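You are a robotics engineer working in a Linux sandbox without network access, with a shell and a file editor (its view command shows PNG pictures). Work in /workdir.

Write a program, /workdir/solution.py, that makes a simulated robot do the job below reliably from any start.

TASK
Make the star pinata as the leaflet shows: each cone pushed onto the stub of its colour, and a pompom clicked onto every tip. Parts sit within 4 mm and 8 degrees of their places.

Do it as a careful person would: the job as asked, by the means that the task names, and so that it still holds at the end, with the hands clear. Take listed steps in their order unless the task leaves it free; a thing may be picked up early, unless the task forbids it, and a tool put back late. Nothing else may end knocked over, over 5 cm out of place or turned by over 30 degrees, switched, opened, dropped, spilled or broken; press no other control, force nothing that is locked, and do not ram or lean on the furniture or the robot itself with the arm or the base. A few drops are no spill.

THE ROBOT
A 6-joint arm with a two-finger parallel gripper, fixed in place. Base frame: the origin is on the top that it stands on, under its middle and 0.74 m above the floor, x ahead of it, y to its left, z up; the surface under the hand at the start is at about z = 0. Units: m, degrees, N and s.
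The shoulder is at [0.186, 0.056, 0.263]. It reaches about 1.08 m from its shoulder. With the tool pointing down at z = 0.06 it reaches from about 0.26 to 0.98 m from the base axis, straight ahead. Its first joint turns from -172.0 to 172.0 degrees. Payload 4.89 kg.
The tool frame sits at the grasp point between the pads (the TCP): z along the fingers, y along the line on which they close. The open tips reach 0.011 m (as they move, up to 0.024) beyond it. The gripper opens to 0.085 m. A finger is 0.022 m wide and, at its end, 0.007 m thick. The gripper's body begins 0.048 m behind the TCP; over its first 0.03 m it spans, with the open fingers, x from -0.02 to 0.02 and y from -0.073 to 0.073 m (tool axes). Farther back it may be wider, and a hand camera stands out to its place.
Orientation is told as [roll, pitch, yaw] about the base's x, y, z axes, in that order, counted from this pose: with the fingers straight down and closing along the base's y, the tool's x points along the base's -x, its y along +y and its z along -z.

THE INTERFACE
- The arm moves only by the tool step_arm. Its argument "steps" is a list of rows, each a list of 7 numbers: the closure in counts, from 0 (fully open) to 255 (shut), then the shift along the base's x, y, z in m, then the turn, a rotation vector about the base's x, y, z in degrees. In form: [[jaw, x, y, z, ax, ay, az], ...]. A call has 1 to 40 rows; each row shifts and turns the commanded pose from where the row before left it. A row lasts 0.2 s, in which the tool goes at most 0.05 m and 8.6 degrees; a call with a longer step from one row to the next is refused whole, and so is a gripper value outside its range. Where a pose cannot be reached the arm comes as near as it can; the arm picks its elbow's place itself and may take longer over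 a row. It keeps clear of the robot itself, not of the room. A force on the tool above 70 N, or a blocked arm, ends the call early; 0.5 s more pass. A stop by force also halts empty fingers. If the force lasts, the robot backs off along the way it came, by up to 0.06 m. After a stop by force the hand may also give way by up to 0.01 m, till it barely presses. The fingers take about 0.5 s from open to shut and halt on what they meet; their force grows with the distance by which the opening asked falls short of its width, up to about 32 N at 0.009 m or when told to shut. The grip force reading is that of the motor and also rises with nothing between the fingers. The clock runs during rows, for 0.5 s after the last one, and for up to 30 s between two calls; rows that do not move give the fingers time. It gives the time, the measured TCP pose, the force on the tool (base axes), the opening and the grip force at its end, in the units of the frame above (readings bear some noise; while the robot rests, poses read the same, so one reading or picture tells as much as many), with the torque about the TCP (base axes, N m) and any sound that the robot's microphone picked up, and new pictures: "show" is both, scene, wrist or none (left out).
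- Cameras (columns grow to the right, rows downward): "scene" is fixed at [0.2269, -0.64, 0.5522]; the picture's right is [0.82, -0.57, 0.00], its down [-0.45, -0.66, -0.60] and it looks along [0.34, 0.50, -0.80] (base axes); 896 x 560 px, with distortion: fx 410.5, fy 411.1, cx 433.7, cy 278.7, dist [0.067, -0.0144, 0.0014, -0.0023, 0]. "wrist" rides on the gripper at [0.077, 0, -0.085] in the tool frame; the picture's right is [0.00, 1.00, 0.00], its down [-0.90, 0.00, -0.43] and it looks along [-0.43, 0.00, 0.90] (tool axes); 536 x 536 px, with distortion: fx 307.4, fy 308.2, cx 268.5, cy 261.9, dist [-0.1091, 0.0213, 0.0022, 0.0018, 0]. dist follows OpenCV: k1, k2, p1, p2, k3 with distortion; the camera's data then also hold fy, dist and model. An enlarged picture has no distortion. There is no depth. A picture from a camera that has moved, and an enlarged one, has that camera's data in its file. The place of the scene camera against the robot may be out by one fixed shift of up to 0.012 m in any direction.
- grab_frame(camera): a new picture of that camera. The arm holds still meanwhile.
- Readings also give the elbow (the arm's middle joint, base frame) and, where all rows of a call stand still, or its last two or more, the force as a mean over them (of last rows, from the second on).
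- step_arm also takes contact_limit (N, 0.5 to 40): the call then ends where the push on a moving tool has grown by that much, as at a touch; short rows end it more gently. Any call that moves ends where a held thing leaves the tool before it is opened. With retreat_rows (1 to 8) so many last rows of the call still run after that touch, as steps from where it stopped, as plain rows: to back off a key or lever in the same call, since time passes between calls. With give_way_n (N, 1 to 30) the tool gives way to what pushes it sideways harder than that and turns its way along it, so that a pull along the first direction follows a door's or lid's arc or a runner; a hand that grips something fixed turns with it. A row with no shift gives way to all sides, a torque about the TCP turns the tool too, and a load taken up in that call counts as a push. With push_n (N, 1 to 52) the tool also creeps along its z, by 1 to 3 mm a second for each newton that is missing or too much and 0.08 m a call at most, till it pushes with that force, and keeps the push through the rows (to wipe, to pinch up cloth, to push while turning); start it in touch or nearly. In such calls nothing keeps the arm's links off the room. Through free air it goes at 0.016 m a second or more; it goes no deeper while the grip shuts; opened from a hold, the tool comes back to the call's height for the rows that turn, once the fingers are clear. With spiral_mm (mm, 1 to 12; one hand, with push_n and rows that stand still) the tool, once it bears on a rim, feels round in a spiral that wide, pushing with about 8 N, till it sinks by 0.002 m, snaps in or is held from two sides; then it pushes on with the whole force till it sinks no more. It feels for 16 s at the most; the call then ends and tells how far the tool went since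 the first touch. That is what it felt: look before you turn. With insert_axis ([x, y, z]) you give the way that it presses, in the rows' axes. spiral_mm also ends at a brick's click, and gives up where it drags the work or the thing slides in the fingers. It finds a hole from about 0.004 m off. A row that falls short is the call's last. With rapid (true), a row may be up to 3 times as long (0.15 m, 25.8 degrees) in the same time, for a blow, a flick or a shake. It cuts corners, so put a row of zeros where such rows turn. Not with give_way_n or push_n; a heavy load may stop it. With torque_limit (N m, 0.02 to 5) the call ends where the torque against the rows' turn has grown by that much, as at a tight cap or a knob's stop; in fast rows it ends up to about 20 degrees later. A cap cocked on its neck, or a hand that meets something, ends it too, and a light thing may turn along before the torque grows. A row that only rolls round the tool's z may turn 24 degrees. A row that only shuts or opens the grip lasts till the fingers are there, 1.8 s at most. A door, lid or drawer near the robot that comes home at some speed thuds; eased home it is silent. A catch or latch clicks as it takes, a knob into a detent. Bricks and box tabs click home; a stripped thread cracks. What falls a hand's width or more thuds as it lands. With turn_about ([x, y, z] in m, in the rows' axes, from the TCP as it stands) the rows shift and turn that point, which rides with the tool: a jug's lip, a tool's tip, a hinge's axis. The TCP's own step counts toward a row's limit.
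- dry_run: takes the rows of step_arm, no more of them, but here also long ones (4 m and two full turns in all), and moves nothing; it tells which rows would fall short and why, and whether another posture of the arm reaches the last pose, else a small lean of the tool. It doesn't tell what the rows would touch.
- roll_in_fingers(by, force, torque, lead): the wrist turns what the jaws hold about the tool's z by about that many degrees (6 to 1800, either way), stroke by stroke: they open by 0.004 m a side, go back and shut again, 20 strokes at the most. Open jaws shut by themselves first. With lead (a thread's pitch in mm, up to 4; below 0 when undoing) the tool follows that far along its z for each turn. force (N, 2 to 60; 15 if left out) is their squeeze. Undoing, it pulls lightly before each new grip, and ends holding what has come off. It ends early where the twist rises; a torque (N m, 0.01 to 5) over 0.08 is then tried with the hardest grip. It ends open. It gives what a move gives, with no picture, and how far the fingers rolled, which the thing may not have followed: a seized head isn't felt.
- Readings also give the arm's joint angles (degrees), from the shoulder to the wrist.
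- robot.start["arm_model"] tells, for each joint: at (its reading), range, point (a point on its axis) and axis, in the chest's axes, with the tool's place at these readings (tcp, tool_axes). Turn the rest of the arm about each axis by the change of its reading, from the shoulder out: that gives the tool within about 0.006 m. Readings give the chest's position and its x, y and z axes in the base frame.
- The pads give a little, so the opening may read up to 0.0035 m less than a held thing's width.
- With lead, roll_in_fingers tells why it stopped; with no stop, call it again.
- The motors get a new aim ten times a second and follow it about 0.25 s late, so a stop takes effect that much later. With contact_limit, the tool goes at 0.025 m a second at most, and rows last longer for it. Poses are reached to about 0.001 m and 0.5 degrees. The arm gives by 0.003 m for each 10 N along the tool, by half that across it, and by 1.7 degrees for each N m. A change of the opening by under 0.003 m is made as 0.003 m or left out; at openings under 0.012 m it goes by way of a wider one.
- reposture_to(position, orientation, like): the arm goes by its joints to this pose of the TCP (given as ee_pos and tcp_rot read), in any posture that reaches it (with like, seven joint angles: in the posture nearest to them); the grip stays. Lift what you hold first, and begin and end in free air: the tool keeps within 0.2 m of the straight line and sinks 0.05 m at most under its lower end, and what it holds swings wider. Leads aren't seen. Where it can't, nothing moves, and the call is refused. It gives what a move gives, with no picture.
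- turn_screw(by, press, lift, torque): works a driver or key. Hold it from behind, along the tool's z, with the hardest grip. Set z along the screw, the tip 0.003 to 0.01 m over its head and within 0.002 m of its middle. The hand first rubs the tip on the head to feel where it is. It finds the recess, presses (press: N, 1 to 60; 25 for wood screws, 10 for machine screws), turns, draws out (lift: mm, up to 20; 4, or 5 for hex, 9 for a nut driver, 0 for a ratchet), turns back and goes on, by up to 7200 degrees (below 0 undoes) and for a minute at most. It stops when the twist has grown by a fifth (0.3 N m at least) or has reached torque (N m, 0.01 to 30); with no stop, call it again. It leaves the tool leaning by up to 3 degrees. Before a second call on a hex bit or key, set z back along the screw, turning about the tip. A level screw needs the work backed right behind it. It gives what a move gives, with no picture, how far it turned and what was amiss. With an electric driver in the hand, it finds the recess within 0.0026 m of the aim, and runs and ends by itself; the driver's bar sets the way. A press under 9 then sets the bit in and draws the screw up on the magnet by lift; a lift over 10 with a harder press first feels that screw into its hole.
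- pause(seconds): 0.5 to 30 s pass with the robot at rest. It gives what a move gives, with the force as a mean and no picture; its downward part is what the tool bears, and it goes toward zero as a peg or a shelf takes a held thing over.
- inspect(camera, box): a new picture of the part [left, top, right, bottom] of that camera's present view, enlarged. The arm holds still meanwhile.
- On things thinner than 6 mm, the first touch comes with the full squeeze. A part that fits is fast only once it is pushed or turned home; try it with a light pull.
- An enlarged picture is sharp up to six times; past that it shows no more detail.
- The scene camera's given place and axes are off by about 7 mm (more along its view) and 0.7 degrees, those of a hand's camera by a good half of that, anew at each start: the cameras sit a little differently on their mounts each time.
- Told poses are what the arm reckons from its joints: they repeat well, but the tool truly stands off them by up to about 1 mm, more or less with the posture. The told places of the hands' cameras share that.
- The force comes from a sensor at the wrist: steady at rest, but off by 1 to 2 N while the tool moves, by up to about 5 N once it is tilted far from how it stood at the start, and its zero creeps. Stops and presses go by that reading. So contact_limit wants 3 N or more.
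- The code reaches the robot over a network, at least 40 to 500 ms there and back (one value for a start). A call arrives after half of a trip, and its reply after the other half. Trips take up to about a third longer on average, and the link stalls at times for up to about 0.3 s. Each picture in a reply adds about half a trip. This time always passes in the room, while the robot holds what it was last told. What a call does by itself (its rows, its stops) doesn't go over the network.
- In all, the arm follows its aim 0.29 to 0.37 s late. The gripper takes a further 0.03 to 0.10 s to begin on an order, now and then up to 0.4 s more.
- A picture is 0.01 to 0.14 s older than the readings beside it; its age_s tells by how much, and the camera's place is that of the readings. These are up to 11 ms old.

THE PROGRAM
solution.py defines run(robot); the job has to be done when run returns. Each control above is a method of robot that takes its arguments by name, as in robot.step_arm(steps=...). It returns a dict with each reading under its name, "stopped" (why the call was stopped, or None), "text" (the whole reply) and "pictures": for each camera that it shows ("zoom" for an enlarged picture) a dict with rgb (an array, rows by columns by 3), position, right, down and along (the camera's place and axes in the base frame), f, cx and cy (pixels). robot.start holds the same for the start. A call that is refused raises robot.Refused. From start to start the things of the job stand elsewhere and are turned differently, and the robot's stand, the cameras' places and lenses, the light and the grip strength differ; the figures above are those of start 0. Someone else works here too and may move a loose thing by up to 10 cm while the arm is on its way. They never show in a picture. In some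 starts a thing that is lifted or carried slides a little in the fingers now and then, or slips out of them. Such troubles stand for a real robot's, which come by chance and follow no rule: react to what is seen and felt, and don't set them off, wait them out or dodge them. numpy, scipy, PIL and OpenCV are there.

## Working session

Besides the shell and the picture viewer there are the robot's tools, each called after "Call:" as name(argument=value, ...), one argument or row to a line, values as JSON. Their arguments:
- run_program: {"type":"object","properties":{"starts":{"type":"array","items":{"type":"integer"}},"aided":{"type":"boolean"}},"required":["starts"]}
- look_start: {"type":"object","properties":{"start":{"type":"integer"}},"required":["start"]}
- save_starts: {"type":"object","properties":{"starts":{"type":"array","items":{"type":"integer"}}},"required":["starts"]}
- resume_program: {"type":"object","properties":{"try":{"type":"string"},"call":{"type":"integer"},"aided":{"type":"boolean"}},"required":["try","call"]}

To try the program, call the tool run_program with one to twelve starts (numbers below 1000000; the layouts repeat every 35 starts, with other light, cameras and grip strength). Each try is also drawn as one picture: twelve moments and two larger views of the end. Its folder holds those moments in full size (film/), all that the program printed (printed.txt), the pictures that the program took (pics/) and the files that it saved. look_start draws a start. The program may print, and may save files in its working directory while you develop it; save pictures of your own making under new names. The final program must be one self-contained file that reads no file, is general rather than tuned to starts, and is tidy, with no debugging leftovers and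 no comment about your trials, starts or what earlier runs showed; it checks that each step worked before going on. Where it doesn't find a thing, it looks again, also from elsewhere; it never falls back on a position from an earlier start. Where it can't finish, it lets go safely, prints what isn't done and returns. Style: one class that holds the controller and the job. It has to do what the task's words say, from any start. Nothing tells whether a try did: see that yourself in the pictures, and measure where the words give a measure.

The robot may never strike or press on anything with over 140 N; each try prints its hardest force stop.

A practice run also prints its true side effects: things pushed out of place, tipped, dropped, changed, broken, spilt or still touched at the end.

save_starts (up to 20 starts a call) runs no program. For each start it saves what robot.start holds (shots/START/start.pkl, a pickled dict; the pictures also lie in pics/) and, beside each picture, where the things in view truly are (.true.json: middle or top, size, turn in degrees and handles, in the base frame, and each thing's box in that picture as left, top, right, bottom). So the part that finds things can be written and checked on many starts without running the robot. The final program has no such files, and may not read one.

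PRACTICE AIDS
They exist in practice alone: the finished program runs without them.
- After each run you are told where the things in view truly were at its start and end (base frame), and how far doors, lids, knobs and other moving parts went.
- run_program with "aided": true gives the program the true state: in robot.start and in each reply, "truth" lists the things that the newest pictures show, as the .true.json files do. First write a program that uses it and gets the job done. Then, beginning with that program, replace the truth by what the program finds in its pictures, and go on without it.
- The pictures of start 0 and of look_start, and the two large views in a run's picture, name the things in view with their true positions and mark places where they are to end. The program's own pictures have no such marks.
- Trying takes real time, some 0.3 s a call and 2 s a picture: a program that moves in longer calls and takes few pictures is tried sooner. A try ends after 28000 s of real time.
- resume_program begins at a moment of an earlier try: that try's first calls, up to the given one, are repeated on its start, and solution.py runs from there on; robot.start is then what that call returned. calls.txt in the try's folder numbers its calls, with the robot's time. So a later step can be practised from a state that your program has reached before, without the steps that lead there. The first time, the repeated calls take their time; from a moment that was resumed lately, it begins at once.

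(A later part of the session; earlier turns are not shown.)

```bash
cd /workdir && wc -l src/*.py && cat src/a_head.py && cat src/c_motion.py
```

```text
  235 src/a_head.py
  509 src/b_vision.py
  243 src/c_motion.py
   73 src/d_plan.py
  206 src/e_look.py
  355 src/f_job.py
   48 src/x_exp.py
    4 src/y_exp.py
  108 src/z_debug.py
 1781 total
"""Builds the star pinata in the order of its leaflet."""
from collections import Counter
from functools import partial
from types import SimpleNamespace as Record

import cv2
import numpy as np
from scipy.spatial import cKDTree
from scipy.spatial.transform import Rotation

UP = np.array([0.0, 0.0, 1.0])
SLANT = np.array([0.48, 0.6, 0.64])  # a direction along which no part ever points

# The robot (m, degrees).
TOOL_DOWN = np.diag([-1.0, 1.0, -1.0])
SHOULDER = np.array([0.06, 0.0, 0.263])
UPPER_ARM, FOREARM, WRIST_SIDE, WRIST_LINK, HAND_LENGTH = 0.425, 0.392, 0.134, 0.1, 0.242
JOINT_MIN = np.array([-166.0, -60.0, 12.0, -62.0, 22.0, -171.0])
JOINT_MAX = np.array([166.0, 108.0, 160.0, 269.0, 158.0, 171.0])
FULL_OPENING = 0.0853
CAMERA_PLACE = np.array([0.077, 0.0, -0.085])
CAMERA_TILT = 25.5
PLATE_MIDDLE, PLATE_HALF = np.array([0.005, -0.045, 0.088]), np.array([0.155, 0.175, 0.013])
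SHOULDER_SWEEP = 0.226  # how far the shoulder's housing reaches from the first joint's axis
POLE = np.array([-0.09, -0.17])
CUT_SHORT = ("out of reach", "now the measured one")  # words of a reply whose rows did not all run

# The kit (m, degrees). Distances on the ball count from its centre.
BALL_HEIGHT, BALL_RADIUS, STUB_RISE = 0.098, 0.056, 12.0
STUB_RADIUS, STUB_CHAMFER, SIDE_STUB_END, TOP_STUB_END = 0.016, 0.0025, 0.076, 0.085
COLLAR_RADIUS, COLLAR_TOP = 0.022, 0.056
STUB_BEARING = {"red": 0, "yellow": 60, "blue": 120, "orange": 180, "green": 240, "purple": 300}
STUBS = (*STUB_BEARING, "pink")
PART_COLOUR = {"rosette": "yellow", "pompom": "white"}  # a cone has the colour of its stub
CONE_SAG = 4.3
CONE_LENGTH, PIN_FOOT, POMPOM_LENGTH, ROSETTE_HEIGHT = 0.099, 0.088, 0.026, 0.009
LEAFLET_WIDTH, LEAFLET_HEIGHT, LEAFLET_LEAN, LEAFLET_DEPTH = 0.42, 0.297, 60.0, 0.19
RESTING = {"cone": (CONE_LENGTH, 0.0205, 12.7), "pompom": (POMPOM_LENGTH, 0.012, 0.0),
           "rosette": (ROSETTE_HEIGHT, 0.027, 0.0)}  # length, radius, dip of the axis when lying
FLAP_RINGS = np.array([(0.0248, 0.0041), (0.0229, 0.0084), (0.017, 0.0114), (0.028, 0.0047), (0.028, 0.0093),
                       (0.023, 0.013), (0.019, 0.0143)])  # height and radius of the edges of a pompom's flaps
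BLOB_AREA = {"cone": 0.0018, "pompom": 0.0005, "rosette": 0.0015}

# The leaflet's steps. Within a step the order is free.
STEPS = [[("cone", "purple"), ("cone", "green"), ("cone", "red")],
         [("cone", "orange"), ("cone", "blue"), ("cone", "yellow")],
         [("rosette", "pink")], [("cone", "pink")], [("pompom", "pink")],
         [("pompom", "green"), ("pompom", "purple"), ("pompom", "red")],
         [("pompom", "yellow"), ("pompom", "blue"), ("pompom", "orange")]]

# For each kind: the opening on the way in, the opening asked (the cones crack in a hard grip), the part's width,
# how far the finger tips pass its axis, and the angles between fingers and axis, the best first.
GRIPS = {"cone": Record(open=0.058, shut=0.0365, width=0.041, bite=0.0105, leans=(52, 59, 43, 34, 72, 84)),
         "pompom": Record(open=0.04, shut=0.019, width=0.0235, bite=0.006, leans=(42, 52, 60, 31, 18, 75, 90)),
         "rosette": Record(open=0.072, shut=0.044, width=0.0536, bite=0.004, leans=(0, 12, 24)),
         "ball": Record(open=0.05, shut=0.0, width=0.032, bite=0.016, leans=(0, 15, 30))}

# The ball slides before a side pompom clicks, so these are tapped home against its inertia with the back of the
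# shut fingers. The arm lags: told to go out by the stroke and straight back, it turns round after the swing.
TAP_STROKE, TAP_SWING = 0.1, 0.072
FINGER_BACKS = [Record(base=np.array([0, -s * 0.007, 0.014]), axis=np.array([0.0, s, 0.0])) for s in (1, -1)]
FINGER_TIPS = Record(base=np.array([0, 0, 0.024]), axis=-UP)
MOUNT_VIEWS = [(0.25, 0, 0, 80, 0), (0.5, 0, 0, 80, 0), (0.5, 0, 0, -80, 0), (0.25, 0, 0, -80, 0),
               (0.38, 0, 0, 0, 0.19), (0.38, 0, 0, 0, -0.19), (0.27, 120, 35, 0, 0), (0.27, -120, 35, 0, 0),
               (0.45, 180, 25, 0, 0)]  # distance, bearing, tilt and roll of the camera, and how far it aims to the side
HELD_TRIES = 3  # after so many tries with one grip, the part is set down and taken anew
GONE_BELOW = {"cone": 0.3, "rosette": 0.15, "pompom": 0.2}  # share of a fitted part's outline that has its colour

# Ranges of hue, saturation and brightness once a picture is divided by the table's colour. The foil cones
# mirror the table, which in these terms pales them but keeps their hue.
TABLE_TINT = np.array([1.22, 1.0, 0.72])
COLOURS = {
    "purple": [((-122, -68), (0.24, 1), (0.1, 9))],
    "pink": [((-90, -62), (0.26, 0.54), (0.4, 9)), ((-62, -10), (0.26, 0.8), (0.35, 9))],
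    "red": [((-30, 12), (0.3, 1), (0.1, 9))],
    "orange": [((17, 35), (0.34, 1), (0.2, 9))],
    "yellow": [((37, 85), (0.32, 1), (0.2, 9)), ((42, 180), (0.12, 0.45), (1.15, 9))],
    "green": [((90, 163), (0.3, 1), (0.12, 1.3))],
    "blue": [((206, 234), (0.42, 1), (0.12, 9))],
    "white": [((192, 232), (0.16, 0.5), (0.15, 9))],
    "paper": [((192, 232), (0.14, 0.45), (0.45, 9))],
    "table": [((-125, 235), (0, 0.17), (0.35, 1.6))],
}
MIDDLE_HUE = {"purple": (-125, -74), "pink": (-70, -12), "red": (-8, 9)}


def unit(v):
    v = np.asarray(v, float)
    return v / np.maximum(np.linalg.norm(v, axis=-1, keepdims=True), 1e-12)


def turn(axis, degrees):
    """Rotation matrices about the base axis 'x', 'y' or 'z'."""
    a = np.radians(np.asarray(degrees, float))
    i = "xyz".index(axis)
    j, k = (i + 1) % 3, (i + 2) % 3
    m = np.zeros(a.shape + (3, 3))
    m[..., i, i] = 1.0
    m[..., j, j] = m[..., k, k] = np.cos(a)
    m[..., k, j] = np.sin(a)
    m[..., j, k] = -np.sin(a)
    return m


def direction(bearing, rise=0.0):
    b, r = np.broadcast_arrays(np.radians(bearing), np.radians(rise))
    return np.stack([np.cos(b) * np.cos(r), np.sin(b) * np.cos(r), np.sin(r)], -1)


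def bearing_of(v):
    return float(np.degrees(np.arctan2(v[1], v[0])))


def angle_between(a, b):
    return float(np.degrees(np.arccos(np.clip(unit(a) @ unit(b), -1.0, 1.0))))


def frame_along(z, x=None):
    """Axes (as columns) with the given z, and with x as near to the given one as can be."""
    z = unit(z)
    x = np.eye(3)[np.argmin(np.abs(z))] if x is None else np.asarray(x, float)
    x = unit(x - z * (x @ z))
    return np.column_stack([x, np.cross(z, x), z])


def level_frame(z):
    """Axes with the given z and a level x."""
    x = np.cross(UP, z)
    return frame_along(z, x if np.linalg.norm(x) > 0.1 else (0, 1, 0))


def across(v, axis):
    """The part of a vector that is square to an axis."""
    return v - (v @ axis) * axis


def turn_between(start, end):
    """The rotation vector, in degrees, that takes one set of axes to another."""
    return Rotation.from_matrix(end @ start.T).as_rotvec(degrees=True)


def arm_frames(q):
    """Side axis, elbow, wrist, wrist link, TCP and tool axes for joint angles (..., 6)."""
    q = np.asarray(q, float)
    side = direction(q[..., 0] + 90)
    elbow = SHOULDER + UPPER_ARM * direction(q[..., 0], 90 - q[..., 1])
    wrist = elbow + FOREARM * direction(q[..., 0], 90 - q[..., 1] - q[..., 2])
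    pitch = q[..., 1] + q[..., 2] - q[..., 3]
    link = direction(q[..., 0], -pitch)
    axes = (turn("z", q[..., 0]) @ turn("y", pitch) @ turn("x", 90 - q[..., 4])
            @ turn("z", -q[..., 5]) @ TOOL_DOWN)
    tcp = wrist + WRIST_SIDE * side + WRIST_LINK * link + HAND_LENGTH * axes[..., 2]
    return side, elbow, wrist, link, tcp, axes


def joint_angles(tcp, axes):
    """Elbow-up joint angles (..., 6) for tool poses; NaN where the arm cannot take them."""
    w = tcp - HAND_LENGTH * axes[..., 2] - SHOULDER
    with np.errstate(invalid="ignore"):
        out = np.sqrt(w[..., 0] ** 2 + w[..., 1] ** 2 - WRIST_SIDE ** 2)
        q1 = np.degrees(np.arctan2(w[..., 1], w[..., 0]) - np.arctan2(WRIST_SIDE, out))
        m = turn("z", -q1) @ axes @ TOOL_DOWN
        pitch = np.arctan2(m[..., 0, 2], m[..., 2, 2])
        q5 = 90 + np.degrees(np.arcsin(np.clip(m[..., 1, 2], -1, 1)))
        q6 = -np.degrees(np.arctan2(m[..., 1, 0], m[..., 1, 1]))
        f, z = out - WRIST_LINK * np.cos(pitch), w[..., 2] + WRIST_LINK * np.sin(pitch)
        q3 = np.arccos((f * f + z * z - UPPER_ARM ** 2 - FOREARM ** 2) / (2 * UPPER_ARM * FOREARM))
        q2 = np.arctan2(f, z) - np.arctan2(FOREARM * np.sin(q3), UPPER_ARM + FOREARM * np.cos(q3))
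        q = np.stack([q1, *np.degrees([q2, q3, q2 + q3 - pitch]), q5, q6], -1)
        fine = ((q >= JOINT_MIN) & (q <= JOINT_MAX)).all(-1)
    return np.where(fine[..., None], q, np.nan)


def finger_reach(opening):
    """How far the finger tips stand beyond the TCP."""
    return np.sqrt(0.057 ** 2 - (opening / 2 - 0.006) ** 2) - 0.033


def hand_spheres(opening):
    """Spheres (x, y, z, radius) in the tool frame that cover the hand."""
    half, tip, k = opening / 2, finger_reach(opening), opening / FULL_OPENING
    spheres = [(0, 0, -0.14, 0.044), (0, 0, -0.115, 0.043), (0, 0, -0.067, 0.022),
               (-0.05, 0, -0.122, 0.019), (-0.05, 0, -0.099, 0.019),
               (0.088, 0, -0.097, 0.025), (0.058, 0, -0.118, 0.014)]
    for s in (-1, 1):
        knee = np.array([0, s * (0.055 + 0.012 * k), -0.064 - 0.019 * k, 0.014])
        heel = np.array([0, s * (half + 0.024), tip - 0.044, 0.014])
        spheres += [(0, s * 0.024, -0.086, 0.025), knee, (2 * knee + heel) / 3, (knee + 2 * heel) / 3, heel]
        for x in (-1, 1):
            spheres += [(x * 0.01, s * (half + 0.008), tip - 0.046, 0.0105),
                        (x * 0.01, s * (half / 2 + 0.011), tip / 2 - 0.06, 0.011)]
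            spheres += [(x * 0.005, s * (half + 0.006), tip - back, 0.0072) for back in (0.006, 0.017, 0.029)]
    return np.array(spheres, float)


def part_spheres(kind, base, axis):
    """Spheres (x, y, z, radius) that cover a loose part."""
    if kind == "rosette":
        ring = base + ROSETTE_HEIGHT / 2 * axis + 0.022 * direction(np.arange(0, 360, 30)) @ frame_along(axis).T
        return np.column_stack([ring, np.full(len(ring), 0.007)])
    chain = {"cone": [(0.016, 0.0225), (0.034, 0.018), (0.05, 0.0145), (0.064, 0.0115), (0.076, 0.009),
                      (0.086, 0.0065), (0.095, 0.005)],
             "pompom": [(0.013, 0.0145)]}[kind]
    return np.array([[*(base + h * axis), r] for h, r in chain])


def holding(kind, lean):
    """How a part lies in the tool frame when the fingers lean by so much from its axis and stop short of its base."""
    grip, axis = GRIPS[kind], direction(0, lean - 90)
    height = 0.002 - grip.bite * axis[2] + 0.011 * axis[0]
    return Record(kind=kind, lean=lean, axis=axis, base=(finger_reach(grip.width) - grip.bite) * UP - height * axis)


def poses_for(held, base, axis):
    """Tool poses all round an axis that bring something in the tool frame to a place."""
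    axes = level_frame(axis) @ turn("z", np.arange(0, 360, 10)) @ level_frame(held.axis).T
    return base - axes @ held.base, axes


def in_sight(points, radius, spheres):
    """Which balls round points of the tool frame the wrist camera sees past the spheres."""
    lines, middles = points - CAMERA_PLACE, spheres[:, :3] - CAMERA_PLACE
    lengths = np.linalg.norm(lines, axis=1, keepdims=True)
    ahead = np.clip(unit(lines) @ middles.T, 0, lengths)
    gaps = np.linalg.norm(middles - ahead[..., None] * unit(lines)[:, None], axis=-1) - spheres[:, 3]
    free = (gaps > radius * ahead / lengths) | (ahead < 0.015)
    local = lines @ turn("y", -CAMERA_TILT)
    return free.all(1) & (np.abs(local[:, :2]).max(1) + radius < 0.8 * local[:, 2])


def box_distance(points, half):
    d = np.abs(points) - half
    return np.linalg.norm(np.maximum(d, 0), axis=-1) + np.minimum(d.max(-1), 0)




class Setback(Exception):
    """A step did not work out; it can be tried again."""


class Pinata:
    """The controller and the job."""

    def __init__(self, robot):
        self.robot, self.reading = robot, robot.start
        self.aim, self.opening = (self.tcp, self.axes), self.reading["gripper_width"]
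        self.lens = robot.start["pictures"]["wrist"]
        self.mount, self.table = np.zeros(6), 130 * TABLE_TINT
        self.ball = self.leaflet = self.held = self.target = None
        self.loose, self.ground, self.fitted, self.clicked, self.calibrated = [], [], set(), set(), False
        self.overshoot, self.setbacks, self.sounds = 0.006, 0, ""
        self.random = np.random.default_rng(0)

    # ------------------------------------------------------------------ the room

    def obstacles(self, skip=None, without=None):
        return kit_spheres(self.ball, self.fitted, [part for part in self.loose if part is not without], skip)

    def clearance(self, q, opening, obstacles, load=None):
        """The least gap between the robot and the room for joint angles (n, 6); NaN counts as a clash.

        The fingers have to work close to things: they get an allowance, and count as clear of the table
        unless they all but touch it."""
        q = np.atleast_2d(q)
        gaps = np.full(len(q), -1.0)
        hand = hand_spheres(opening)
        fingers = np.flatnonzero(hand[:, 2] > -0.042)
        carried = np.zeros((0, 4)) if load is None else load
        hand = np.vstack([hand, carried])
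        valid = np.flatnonzero(~np.isnan(q).any(1))
        for chunk in np.array_split(valid, len(valid) // 200 + 1):
            if not len(chunk):
                continue
            side, elbow, wrist, link, tcp, axes = arm_frames(q[chunk])
            bend = wrist + WRIST_SIDE * side
            arm = [(SHOULDER + 0.14 * side, 0.08), (elbow + 0.13 * side, 0.075), (elbow + 0.02 * side, 0.07)]
            arm += [(SHOULDER + 0.138 * side + t * (elbow - SHOULDER), 0.062) for t in (0.2, 0.4, 0.6, 0.8)]
            arm += [(elbow + 0.007 * side + t * (wrist - elbow), 0.05) for t in np.linspace(0.2, 0.9, 7)]
            outer = len(arm) - 3
            arm += [(wrist + t * side, 0.049) for t in (-0.018, 0.02, 0.06)]
            arm += [(bend + t * link, 0.048) for t in (-0.022, 0.01, 0.05)]
            arm += [(tcp - t * axes[..., 2], 0.047) for t in (0.264, 0.235, 0.2, 0.17)]
            points = np.concatenate([np.stack([p for p, _ in arm], 1),
                                     tcp[:, None] + hand[:, :3] @ axes.transpose(0, 2, 1)], 1)
            radii = np.concatenate([[r for _, r in arm], hand[:, 3]])
            squares = ((points ** 2).sum(-1)[..., None] + (obstacles[:, :3] ** 2).sum(-1)
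                       - 2 * points @ obstacles[:, :3].T)
            gap = (np.sqrt(np.maximum(squares, 0)) - obstacles[:, 3]).min(-1)
            low = len(arm) + fingers
            gap[:, low] += 0.008
            paper = leaflet_distance(self.leaflet, points)
            paper[:, 0], paper[:, 3:7] = 1.0, paper[:, 3:7] + 0.025
            gap = np.minimum(gap, paper) - radii
            height = points[..., 2] - radii
            height[:, low] = np.where(height[:, low] > 0.0005, 1.0, height[:, low] - 0.0005)
            height[:, len(radii) - len(carried):] = 1.0
            gap = np.minimum(gap, height)
            pole = np.linalg.norm(points[..., :2] - POLE, axis=-1) - 0.045 - radii
            gap = np.minimum(gap, pole + 0.005)
            far = points[:, outer:]
            column = np.maximum(np.linalg.norm(far[..., :2] - SHOULDER[:2], axis=-1) - 0.087, far[..., 2] - 0.345)
            pedestal = np.maximum(np.linalg.norm(far[..., :2], axis=-1) - 0.125, far[..., 2] - 0.08)
            own = np.minimum.reduce([box_distance(far - PLATE_MIDDLE, PLATE_HALF), column, pedestal])
            inner = np.linalg.norm(far[:, 3:, None] - points[:, None, :7], axis=-1) - radii[:7] - 0.007
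            own[:, 3:] = np.minimum(own[:, 3:], inner.min(-1))
            forearm = np.linalg.norm(points[:, len(arm):, None] - points[:, None, 7:14], axis=-1) - radii[7:14]
            own[:, len(arm) - outer:] = np.minimum(own[:, len(arm) - outer:], forearm.min(-1))
            gap[:, outer:] = np.minimum(gap[:, outer:], own - radii[outer:])
            gaps[chunk] = gap.min(1)
        return gaps

    # ------------------------------------------------------------------ moving

    @property
    def tcp(self):
        return np.array(self.reading["ee_pos"], float)

    @property
    def axes(self):
        return Rotation.from_euler("xyz", self.reading["tcp_rot"], degrees=True).as_matrix() @ TOOL_DOWN

    @property
    def joints(self):
        return np.delete(np.array(self.reading["joint angles"], float), 2)

    def load(self):
        """Spheres in the tool frame that cover what the fingers hold."""
        return None if self.held is None else part_spheres(self.held.kind, self.held.base, self.held.axis)

    def send(self, rows, **options):
        """Runs rows of (shift, turn). Returns whether all of them ran to their end."""
        jaw = int(np.clip(round(255 * (1 - self.opening / FULL_OPENING)), 0, 255))
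        for first in range(0, len(rows), 40):
            batch = np.array(rows[first:first + 40], float)
            self.reading = self.robot.step_arm(steps=[[jaw, *row] for row in batch.tolist()], **options)
            self.sounds += str(self.reading.get("heard", ""))
            for row in batch:
                self.aim = (self.aim[0] + row[:3], Rotation.from_rotvec(row[3:], degrees=True).as_matrix() @ self.aim[1])
            if self.reading["stopped"] or any(words in self.reading["text"] for words in CUT_SHORT):
                self.aim = (self.tcp, self.axes)
                return False
        return True

    @staticmethod
    def rows_through(poses, pace, swing):
        """Rows that lead through tool poses, at most pace (m) and swing (degrees) a row."""
        rows = []
        for (p0, r0), (p1, r1) in zip(poses, poses[1:]):
            shift, twist = p1 - p0, turn_between(r0, r1)
            count = int(max(1, np.ceil(np.linalg.norm(shift) / pace), np.ceil(np.linalg.norm(twist) / swing)))
            rows += [np.concatenate([shift, twist]) / count] * count
        return rows

    def glide(self, tcp, axes=None, pace=0.015, **options):
        """Moves the tool along a straight line."""
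        goal = (np.asarray(tcp, float), self.aim[1] if axes is None else axes)
        return self.send(self.rows_through([self.aim, goal], pace, 6.0), **options)

    def settle(self, tcp, axes):
        """Moves along a straight line, then takes out what the joints' friction leaves of the way."""
        arrived = self.glide(tcp, axes)
        for _ in range(4):
            if not arrived or np.linalg.norm(tcp - self.tcp) < 0.0004:
                break
            arrived = self.glide(self.aim[0] + 0.8 * (tcp - self.tcp))
        if not arrived:
            raise Setback("the hand was stopped on its way in")

    def set_fingers(self, opening):
        self.opening = opening
        self.send([np.zeros(6)])

    def rest(self):
        """Lets the arm come to rest. Returns the force on the tool."""
        self.reading = self.robot.pause(seconds=0.5)
        self.sounds += str(self.reading.get("heard", ""))
        return np.array(self.reading["wrist_force"], float)

    @staticmethod
    def between(q0, q1, spacing=1.5):
        weights = np.array([1.0, 1.0, 0.8, 0.5, 0.5, 0.2])
        count = int(np.ceil(np.linalg.norm((q1 - q0) * weights) / spacing))
        return np.linspace(q0, q1, max(count, 1) + 1)

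    def find_path(self, start, goal, opening, load, margin=0.025):
        """Joint waypoints that keep the margin from the room, but for what the two ends lack of it."""
        obstacles = self.obstacles()
        ends = np.array([start, goal])
        end_gaps = self.clearance(ends, opening, obstacles, load)
        end_places = arm_frames(ends)[4]

        def free(q0, q1):
            q = self.between(q0, q1)
            places = arm_frames(q)[4]
            away = np.linalg.norm(places[:, None] - end_places, axis=-1)
            needed = np.minimum(margin, (end_gaps - 0.003 + 0.15 * away).min(1))
            floor = np.minimum(0.07, (end_places[:, 2] - 0.003 + 0.1 * away).min(1))
            return bool((places[:, 2] >= floor).all()
                        and (self.clearance(q[::4], opening, obstacles, load) >= needed[::4]).all()
                        and (self.clearance(q, opening, obstacles, load) >= needed).all())

        if free(start, goal):
            return [start, goal]
        trees = [[(start, None)], [(goal, None)]]
        for tree in trees:
            _, _, _, _, tcp, axes = arm_frames(tree[0][0])
            for rise in (0.05, 0.1, 0.16, 0.24):
                for back in (0.0, 0.06):
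                    q = joint_angles(tcp + rise * UP - back * axes[:, 2], axes)
                    if not np.isnan(q).any() and free(tree[0][0], q):
                        tree.append((q, 0))
        pairs = sorted(((i, j) for i in range(len(trees[0])) for j in range(len(trees[1]))), key=sum)
        link = next(((i, j) for i, j in pairs if free(trees[0][i][0], trees[1][j][0])), None)
        low, high = np.maximum(ends.min(0) - 45, JOINT_MIN), np.minimum(ends.max(0) + 45, JOINT_MAX)
        for _ in range(1200):
            if link:
                break
            q = self.random.uniform(low, high)
            if not -80 < q[1] + q[2] - q[3] < 80 or self.clearance(q, opening, obstacles, load)[0] < margin:
                continue
            joined = []
            for tree in trees:
                nearest = np.argsort([np.abs(node - q)[:5].sum() for node, _ in tree])[:3]
                parent = next((int(i) for i in nearest if free(tree[i][0], q)), None)
                if parent is not None:
                    tree.append((q, parent))
                    joined.append(len(tree) - 1)
            link = joined if len(joined) == 2 else None
        if not link:
            return None
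        halves = []
        for tree, index in zip(trees, link):
            halves.append([])
            while index is not None:
                halves[-1].append(tree[index][0])
                index = tree[index][1]
        path = halves[0][::-1] + halves[1]
        for _ in range(25):
            if len(path) < 3:
                break
            i, j = sorted(self.random.choice(len(path) - 1, 2, replace=False))
            a, b = (path[k] + self.random.random() * (path[k + 1] - path[k]) for k in (i, j))
            if free(a, b):
                path = path[:i + 1] + [a, b] + path[j + 1:]
        kept = [0]
        while kept[-1] < len(path) - 1:
            kept.append(next((j for j in range(len(path) - 1, kept[-1] + 1, -1) if free(path[kept[-1]], path[j])),
                             kept[-1] + 1))
        return [path[k] for k in kept]

    def travel(self, tcp, axes):
        """Takes the tool to a pose round all known obstacles."""
        goal = joint_angles(tcp, axes)
        if np.isnan(goal).any():
            raise Setback("a pose is out of reach")
        opening, load = max(self.opening, self.reading["gripper_width"]), self.load()
        path = (self.find_path(self.joints, goal, opening, load)
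                or self.find_path(self.joints, goal, opening, load, margin=0.01))
        if path is None:
            raise Setback("there is no free way for the arm")
        self.aim = (self.tcp, self.axes)
        poses = [self.aim]
        for q0, q1 in zip(path, path[1:]):
            q = self.between(q0, q1, spacing=0.25)
            _, _, _, _, places, frames = arm_frames(q)
            pace = np.interp(self.clearance(q[::4], opening, self.obstacles(), load), [0.01, 0.08], [0.014, 0.04])
            pace = np.repeat(pace, 4)[:len(q) - 1]
            swing = np.degrees(Rotation.from_matrix(frames[1:] @ frames[:-1].transpose(0, 2, 1)).magnitude())
            cost = np.maximum.reduce([np.linalg.norm(np.diff(places, axis=0), axis=1) / pace, swing / 7.0,
                                      np.abs(np.diff(q, axis=0)).max(1) / 8.0])
            total = np.concatenate([[0.0], np.cumsum(cost)])
            marks = np.linspace(0, total[-1], int(np.ceil(total[-1])) + 1)[1:]
            for t in np.interp(marks, total, np.linspace(0, 1, len(q))):
                poses.append(tuple(arm_frames(q0 + t * (q1 - q0))[4:]))
        if not self.send(self.rows_through(poses + [(tcp, axes)], 0.048, 8.4)):
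            raise Setback("the arm was stopped on its way")
```

```bash
cd /workdir && cat src/d_plan.py && cat src/e_look.py
```

```text
    # ------------------------------------------------------------------ choosing poses

    def ways(self, held, base, axis, moves, obstacles):
        """Tool poses that bring something in the tool frame to a place, with their least clearance over some moves.

        A move is a shift along the axis, a shift back along the fingers, and the opening."""
        tcp, axes = poses_for(held, base, axis)
        gaps = np.ones(len(tcp))
        for out, back, opening in moves:
            open_ways = gaps > 0
            q = joint_angles(tcp + out * axis - back * axes[..., 2], axes)[open_ways]
            gaps[open_ways] = np.minimum(gaps[open_ways], self.clearance(q, opening, obstacles))
        return Record(tcp=tcp, axes=axes, gaps=gaps)

    def ways_to_pick(self, held, part, obstacles):
        grip = GRIPS[part.kind]
        moves = [(0, 0, grip.width)] + [(0, back, grip.open) for back in (0, 0.03, 0.06)]
        return self.ways(held, part.base, part.axis, moves, obstacles)

    def ways_to_fit(self, held, stub, ball, fitted, loose):
        grip, seat = GRIPS[held.kind], seat_of(ball, held.kind, stub)
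        moves = [(-seat.depth, back, grip.open) for back in (0, 0.04)] + [(out, 0, grip.width) for out in (0.005, 0.03)]
        return self.ways(held, seat.end, seat.axis, moves, kit_spheres(ball, fitted, loose, skip=stub))

    def ways_to_click(self, stub, top, axis, obstacles):
        """Tool poses in which the shut fingers touch the top of a pompom, with room to press or tap it."""
        if stub == "pink":
            return self.ways(FINGER_TIPS, top, axis, [(out, 0, 0.0) for out in (-0.005, 0.03)], obstacles)
        moves = [(out, 0, 0.0) for out in (TAP_SWING, 0.03, -0.03)]
        sides = [self.ways(back, top, axis, moves, obstacles) for back in FINGER_BACKS]
        return Record(**{key: np.concatenate([vars(side)[key] for side in sides]) for key in ("tcp", "axes", "gaps")})

    def best_way(self, ways, least=0.006):
        """The pose with room to spare, an upright hand and little travel; after setbacks, not always the same."""
        if ways.gaps.max() < least:
            raise Setback("there is no room for the hand")
        q = np.nan_to_num(joint_angles(ways.tcp, ways.axes))
        merit = (np.minimum(ways.gaps, 0.035) - 0.02 * ways.axes[:, 2, 2] - 1e-5 * np.abs(q - self.joints).sum(1)
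                 + self.random.normal(0, 0.002 * min(self.setbacks, 3), len(q)))
        best = np.argmax(np.where(ways.gaps >= least, merit, -np.inf))
        return ways.tcp[best], ways.axes[best]

    def steps_left(self):
        """The leaflet's steps, each without what is done."""
        left = [[(kind, stub) for kind, stub in step
                 if (kind, stub) not in self.fitted or (kind == "pompom" and stub not in self.clicked)] for step in STEPS]
        return [step for step in left if step]

    def room_round(self, ball, enough, hopeless=0.0):
        """The least clearance that the hand would have in the work that is left, were the ball at this place.

        It is not told beyond what is enough, nor worked out further once it is hopeless."""
        whole = {entry for step in STEPS for entry in step}
        arms = {("cone", stub) for stub in STUB_BEARING}
        left = [entry for step in self.steps_left() for entry in step]
        tips = [star_part(ball, kind, stub) for kind, stub in left if kind == "pompom"]
        needs = [[partial(self.ways_to_click, tip.stub, tip.base + POMPOM_LENGTH * tip.axis, tip.axis,
                          kit_spheres(ball, whole, [], skip=tip.stub))] for tip in tips]
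        needs += [[partial(self.ways_to_fit, holding(kind, lean), stub, ball, whole if kind == "pompom" else arms, [])
                   for lean in GRIPS[kind].leans[:3]] for kind, stub in left[::-1]]
        needs += [[partial(self.ways_to_pick, holding(part.kind, lean), part, kit_spheres(ball, arms, []))
                   for lean in GRIPS[part.kind].leans[:5]]
                  for part in self.loose if np.linalg.norm(part.spot - ball.centre[:2]) < 0.2]
        least = enough
        for options in needs:
            room = -1.0
            for ways in options:
                room = max(room, ways().gaps.max()) if room < least else room
            least = min(least, room)
            if least <= max(hopeless, 0.0):
                break
        return least

    # ------------------------------------------------------------------ looking

    def picture(self, point=None, radius=0.0):
        """A view through the wrist camera, enlarged round a point if one is given."""
        self.rest()
        lens, size = self.lens, self.lens["rgb"].shape[0]
        matrix = np.array([[lens["f"], 0, lens["cx"]], [0, lens["fy"], lens["cy"]], [0, 0, 1]], float)
        distortion = np.array(lens["dist"], float)
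        if point is None:
            shot = self.robot.grab_frame(camera="wrist")["pictures"]["wrist"]
            f = 0.92 * lens["f"]
            straight = np.array([[f, 0, lens["cx"]], [0, f, lens["cy"]], [0, 0, 1]], float)
            rgb = cv2.undistort(shot["rgb"], matrix, distortion, None, straight)
            blind = grow(cv2.undistort(np.full((size, size), 255, np.uint8), matrix, distortion, None, straight) < 255, 1)
        else:
            up, right, ahead = (self.axes.T @ (point - self.tcp) - CAMERA_PLACE) @ turn("y", -CAMERA_TILT)
            local = np.array([[right, -up, max(ahead, 0.02)]])
            pixel = cv2.projectPoints(local, np.zeros(3), np.zeros(3), matrix, distortion)[0].ravel()
            half = int(np.clip(radius * lens["f"] / local[0, 2], size / 12 + 1, size / 2 - 1))
            x, y = (int(value) for value in np.clip(pixel, half, size - half))
            shot = self.robot.inspect(camera="wrist", box=[x - half, y - half, x + half, y + half])["pictures"]["zoom"]
            f, rgb = shot["f"], shot["rgb"]
            blind = np.zeros(rgb.shape[:2], bool)
        view = remounted(Record(rgb=rgb, f=f, centre=np.array([shot["cx"], shot["cy"]]), tool=(self.tcp, self.axes),
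                                told=(np.array(shot["position"], float),
                                      np.column_stack([shot["right"], shot["down"], shot["along"]]))), self.mount)
        view.hand = blind | hidden_by_hand(view, self.reading["gripper_width"], 0.004 if point is None else 0.0015)
        view.blind = view.hand | (grow(silhouette(view, self.held_piece()), 0.02 * f) if self.held else False)
        view.table = table_colour(rgb, view.blind, self.table)
        if point is None:
            self.table = view.table
        smooth = cv2.GaussianBlur(rgb.astype(np.float32), (0, 0), 0.7)
        view.masks, view.hue = colour_masks(smooth, view.table)
        view.tone = np.sqrt(smooth)
        return view

    def go_and_look(self, point, distance, bearings=(0,), tilts=(0,), rolls=range(0, 360, 20)):
        """Brings the camera to a distance from a point, seen from one of the bearings and tilts from the vertical."""
        b, t, r = (grid.ravel() for grid in np.meshgrid(bearings, tilts, rolls))
        axes = turn("z", b) @ turn("y", t) @ turn("z", r - b) @ turn("y", CAMERA_TILT - 10) @ TOOL_DOWN
        tcp = point + distance * direction(b, 90 - t) - axes @ CAMERA_PLACE
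        q = joint_angles(tcp, axes)
        gaps = self.clearance(q, self.opening, self.obstacles(), self.load())
        if gaps.max() < 0.02:
            return False
        cost = np.abs(np.nan_to_num(q) - self.joints).sum(1) + 20 * t + self.random.normal(0, 15 * self.setbacks, len(q))
        best = np.argmin(np.where(gaps >= 0.02, cost, np.inf))
        try:
            self.travel(tcp[best], axes[best])
        except Setback:
            return False
        return True

    def look_down_on(self, point, distance):
        """Brings the camera over a point, or as nearly over it as the arm can."""
        for farther, tilts in ((0.0, (0,)), (0.0, (10, 20, 30)), (0.12, (0, 15, 30, 45))):
            if self.go_and_look(point, distance + farther, range(0, 360, 45) if any(tilts) else (0,), tilts):
                return
        raise Setback("the camera cannot get a view")

    def furniture(self):
        """The pieces that are no part of the kit."""
        return [piece("plate", None, PLATE_MIDDLE, np.eye(3))] + (plain(leaflet_pieces(self.leaflet)) if self.leaflet else [])

    def surroundings(self):
        """All that may hide a loose part."""
        return self.furniture() + (plain(ball_pieces(self.ball, self.fitted)) if self.ball else [])

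    def wanted(self):
        """The (kind, colour) of each part that is still to be fitted."""
        return [(kind, PART_COLOUR.get(kind, stub)) for step in STEPS for kind, stub in step
                if (kind, stub) not in self.fitted]

    def missing(self):
        """The (kind, colour) of each wanted part whose place is not known."""
        return list((Counter(self.wanted()) - Counter((part.kind, part.colour) for part in self.loose)).elements())

    def inland(self, spots):
        """How far spots lie within the part of the table that things have been seen to stand on."""
        if not self.ground:
            return np.full(len(spots), -np.inf)
        hull = cv2.convexHull(1000 * np.array(self.ground, np.float32))
        return np.array([cv2.pointPolygonTest(hull, 1000 * spot[:2], True) for spot in spots]) / 1000

    def take_stock(self, view):
        """Brings the list of loose parts up to date with a picture."""
        others = self.surroundings()
        hidden = view.blind | np.any([silhouette(view, solid) for solid in others], 0)
        self.loose = [part for part in self.loose if not gone(view, part, hidden)]
        for part in find_parts(view, sorted(set(self.wanted())), others):
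            if part.posture != "upright" and self.inland([part.spot])[0] < -0.1:
                continue
            part.range, part.time = np.linalg.norm(part.base - view.eye), self.reading["time"]
            same = [old for old in self.loose if np.linalg.norm(old.spot - part.spot)
                    < 0.85 * (RESTING[old.kind][1] + RESTING[part.kind][1])]
            if not same or part.score - part.range > max(old.score - old.range for old in same) - 0.1:
                self.loose = [old for old in self.loose if not any(old is other for other in same)] + [part]

    def survey(self, enough):
        """Looks the table over from high up, beginning near what is known, until enough() says so."""
        spots = [SHOULDER * (1, 1, 0) + radius * direction(bearing + 7 * self.setbacks)
                 for radius, spacing in ((0.35, 50), (0.8, 25)) for bearing in range(-150, 151, spacing)]
        views = []
        while spots and not (views and enough(views)):
            known = [part.base for part in self.loose] + [thing.centre for thing in [self.ball] if thing]
            middle = np.mean(known or [self.tcp], 0)
            spot = spots.pop(int(np.argmin([np.linalg.norm(spot - middle) for spot in spots])))
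            if self.go_and_look(spot, 0.62, range(0, 360, 45), (0, 12, 24)):
                views.append(self.picture())
                self.ball = self.ball or find_ball(views[-1], self.fitted, self.furniture())
                self.take_stock(views[-1])
        return views

    def look_round(self):
        """Looks for the leaflet without swinging the arm round, as the shoulder might brush it."""
        self.glide(self.tcp + max(0.0, 0.42 - self.tcp[2]) * UP, pace=0.03)
        views, swivel = [], self.joints[0]
        for pan in (55, 90, 125):
            self.travel(*arm_frames([swivel, -15, 85, 65, pan, 0])[4:])
            views.append(self.picture())
            self.ball = self.ball or find_ball(views[-1], self.fitted, self.furniture())
        return self.ball and find_leaflet(views, self.ball, self.surroundings())

    def ease_aside(self, leaflet):
        """Slides the leaflet by its top edge just out of the shoulder's sweep, by 0.04 m at the most."""
        board = turn("z", leaflet.bearing) @ frame_along(direction(90, LEAFLET_LEAN), (1, 0, 0))
        edge = leaflet.foot + LEAFLET_HEIGHT * board[:, 2]
        side = np.sign((edge - SHOULDER) @ board[:, 0])
        outward = side * board[:, 0]
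        for share in np.linspace(0, 1, 6):
            twist = turn("z", -7 * side * share)
            far_corner = edge + (LEAFLET_WIDTH / 2 + 0.03 * share) * outward
            if np.linalg.norm(far_corner - LEAFLET_WIDTH * twist @ outward - SHOULDER) > SHOULDER_SWEEP:
                break
        if not share:
            return
        axes = frame_along(-board[:, 2], -outward)
        self.leaflet, self.opening = leaflet, 0.05
        try:
            self.travel(edge - 0.07 * axes[:, 2], axes)
            self.settle(edge, axes)
            self.set_fingers(0.0)
            self.glide(far_corner - LEAFLET_WIDTH / 2 * twist @ outward, twist @ axes, pace=0.003, contact_limit=25.0)
        finally:
            self.leaflet = None
            self.let_go(0.05)
            self.glide(self.aim[0] + 0.1 * UP)

    def find_room(self):
        """Finds the ball, the leaflet and the parts."""
        def all_found(views):
            return (len(views) >= 5 and self.ball and not self.missing()
                    and find_leaflet(views, self.ball, self.surroundings()))

        leaflet = not self.setbacks and self.look_round()
        if leaflet and leaflet.share > 0.45:
            self.ease_aside(leaflet)
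        self.opening = FULL_OPENING
        views = self.survey(all_found)
        leaflet = self.ball and find_leaflet(views, self.ball, self.surroundings())
        if not leaflet:
            raise Setback("the ball or the leaflet is not to be seen")
        for side in (-50, 50):
            if self.go_and_look(leaflet.foot + turn("z", leaflet.bearing) @ (0, 0.07, 0.13), 0.5,
                                leaflet.bearing - 90 + np.array([0.4, 0.7, 1, 1.5]) * side, (25, 35, 45)):
                views.append(self.picture())
        self.leaflet = find_leaflet(views[-2:], self.ball, self.surroundings()) or leaflet
        corners = self.leaflet.foot + [(-0.2, 0, 0), (0.2, 0, 0), (0, 0.15, 0)] @ turn("z", self.leaflet.bearing).T
        self.ground = [point[:2] for point in (*corners, *(self.ball.centre + 0.053 * direction(range(0, 360, 30))))]
        for part in sorted(self.loose, key=lambda part: np.linalg.norm(part.base - self.ball.centre)):
            if part.posture == "upright" and self.inland([part.spot])[0] > -0.25:
                self.ground += [part.spot + step[:2] for step in 0.02 * direction(range(0, 360, 90))]

    def calibrate(self):
        """Learns from pictures of the ball how the camera sits on its mount."""
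        self.look_at_ball()
        views, facing = [], bearing_of(self.ball.centre - SHOULDER)
        for distance, bearing, tilt, roll, aside in MOUNT_VIEWS:
            spread = np.array([0, 20, -20, 40, -40])
            if self.go_and_look(self.ball.centre + aside * direction(facing + roll + 90), distance,
                                facing + bearing + spread, (tilt, tilt + 8), facing + roll + spread):
                views.append(self.picture(self.ball.centre, 0.1))
        if len(views) < 5:
            raise Setback("the ball cannot be seen from enough sides")
        mount, ball, _ = fit_mount(views, self.ball, self.furniture())
        if min(refit_ball([remounted(view, mount)], ball, self.fitted, [], (0.0015,))[1] for view in views) < 0.5:
            raise Setback("the pictures of the ball disagree")
        self.mount, self.ball, self.calibrated = mount, ball, True

    def look_at_ball(self):
        """Measures the ball from above, and the loose parts round it."""
        for _ in range(3):
            if not self.ball:
                self.survey(lambda views: self.ball)
            if not self.ball:
                break
            self.look_down_on(self.ball.centre, 0.44)
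            view, former = self.picture(), self.ball
            self.ball = find_ball(view, self.fitted, self.furniture())
            if self.ball and np.linalg.norm(self.ball.centre - former.centre) < 0.04:
                close = self.picture(self.ball.centre, 0.19 if self.fitted else 0.1)
                self.ball, _ = refit_ball([close], self.ball, self.fitted, self.furniture(), (0.004, 0.002, 0.0015))
                self.take_stock(view)
                return close
        raise Setback("the ball is not to be seen")
```

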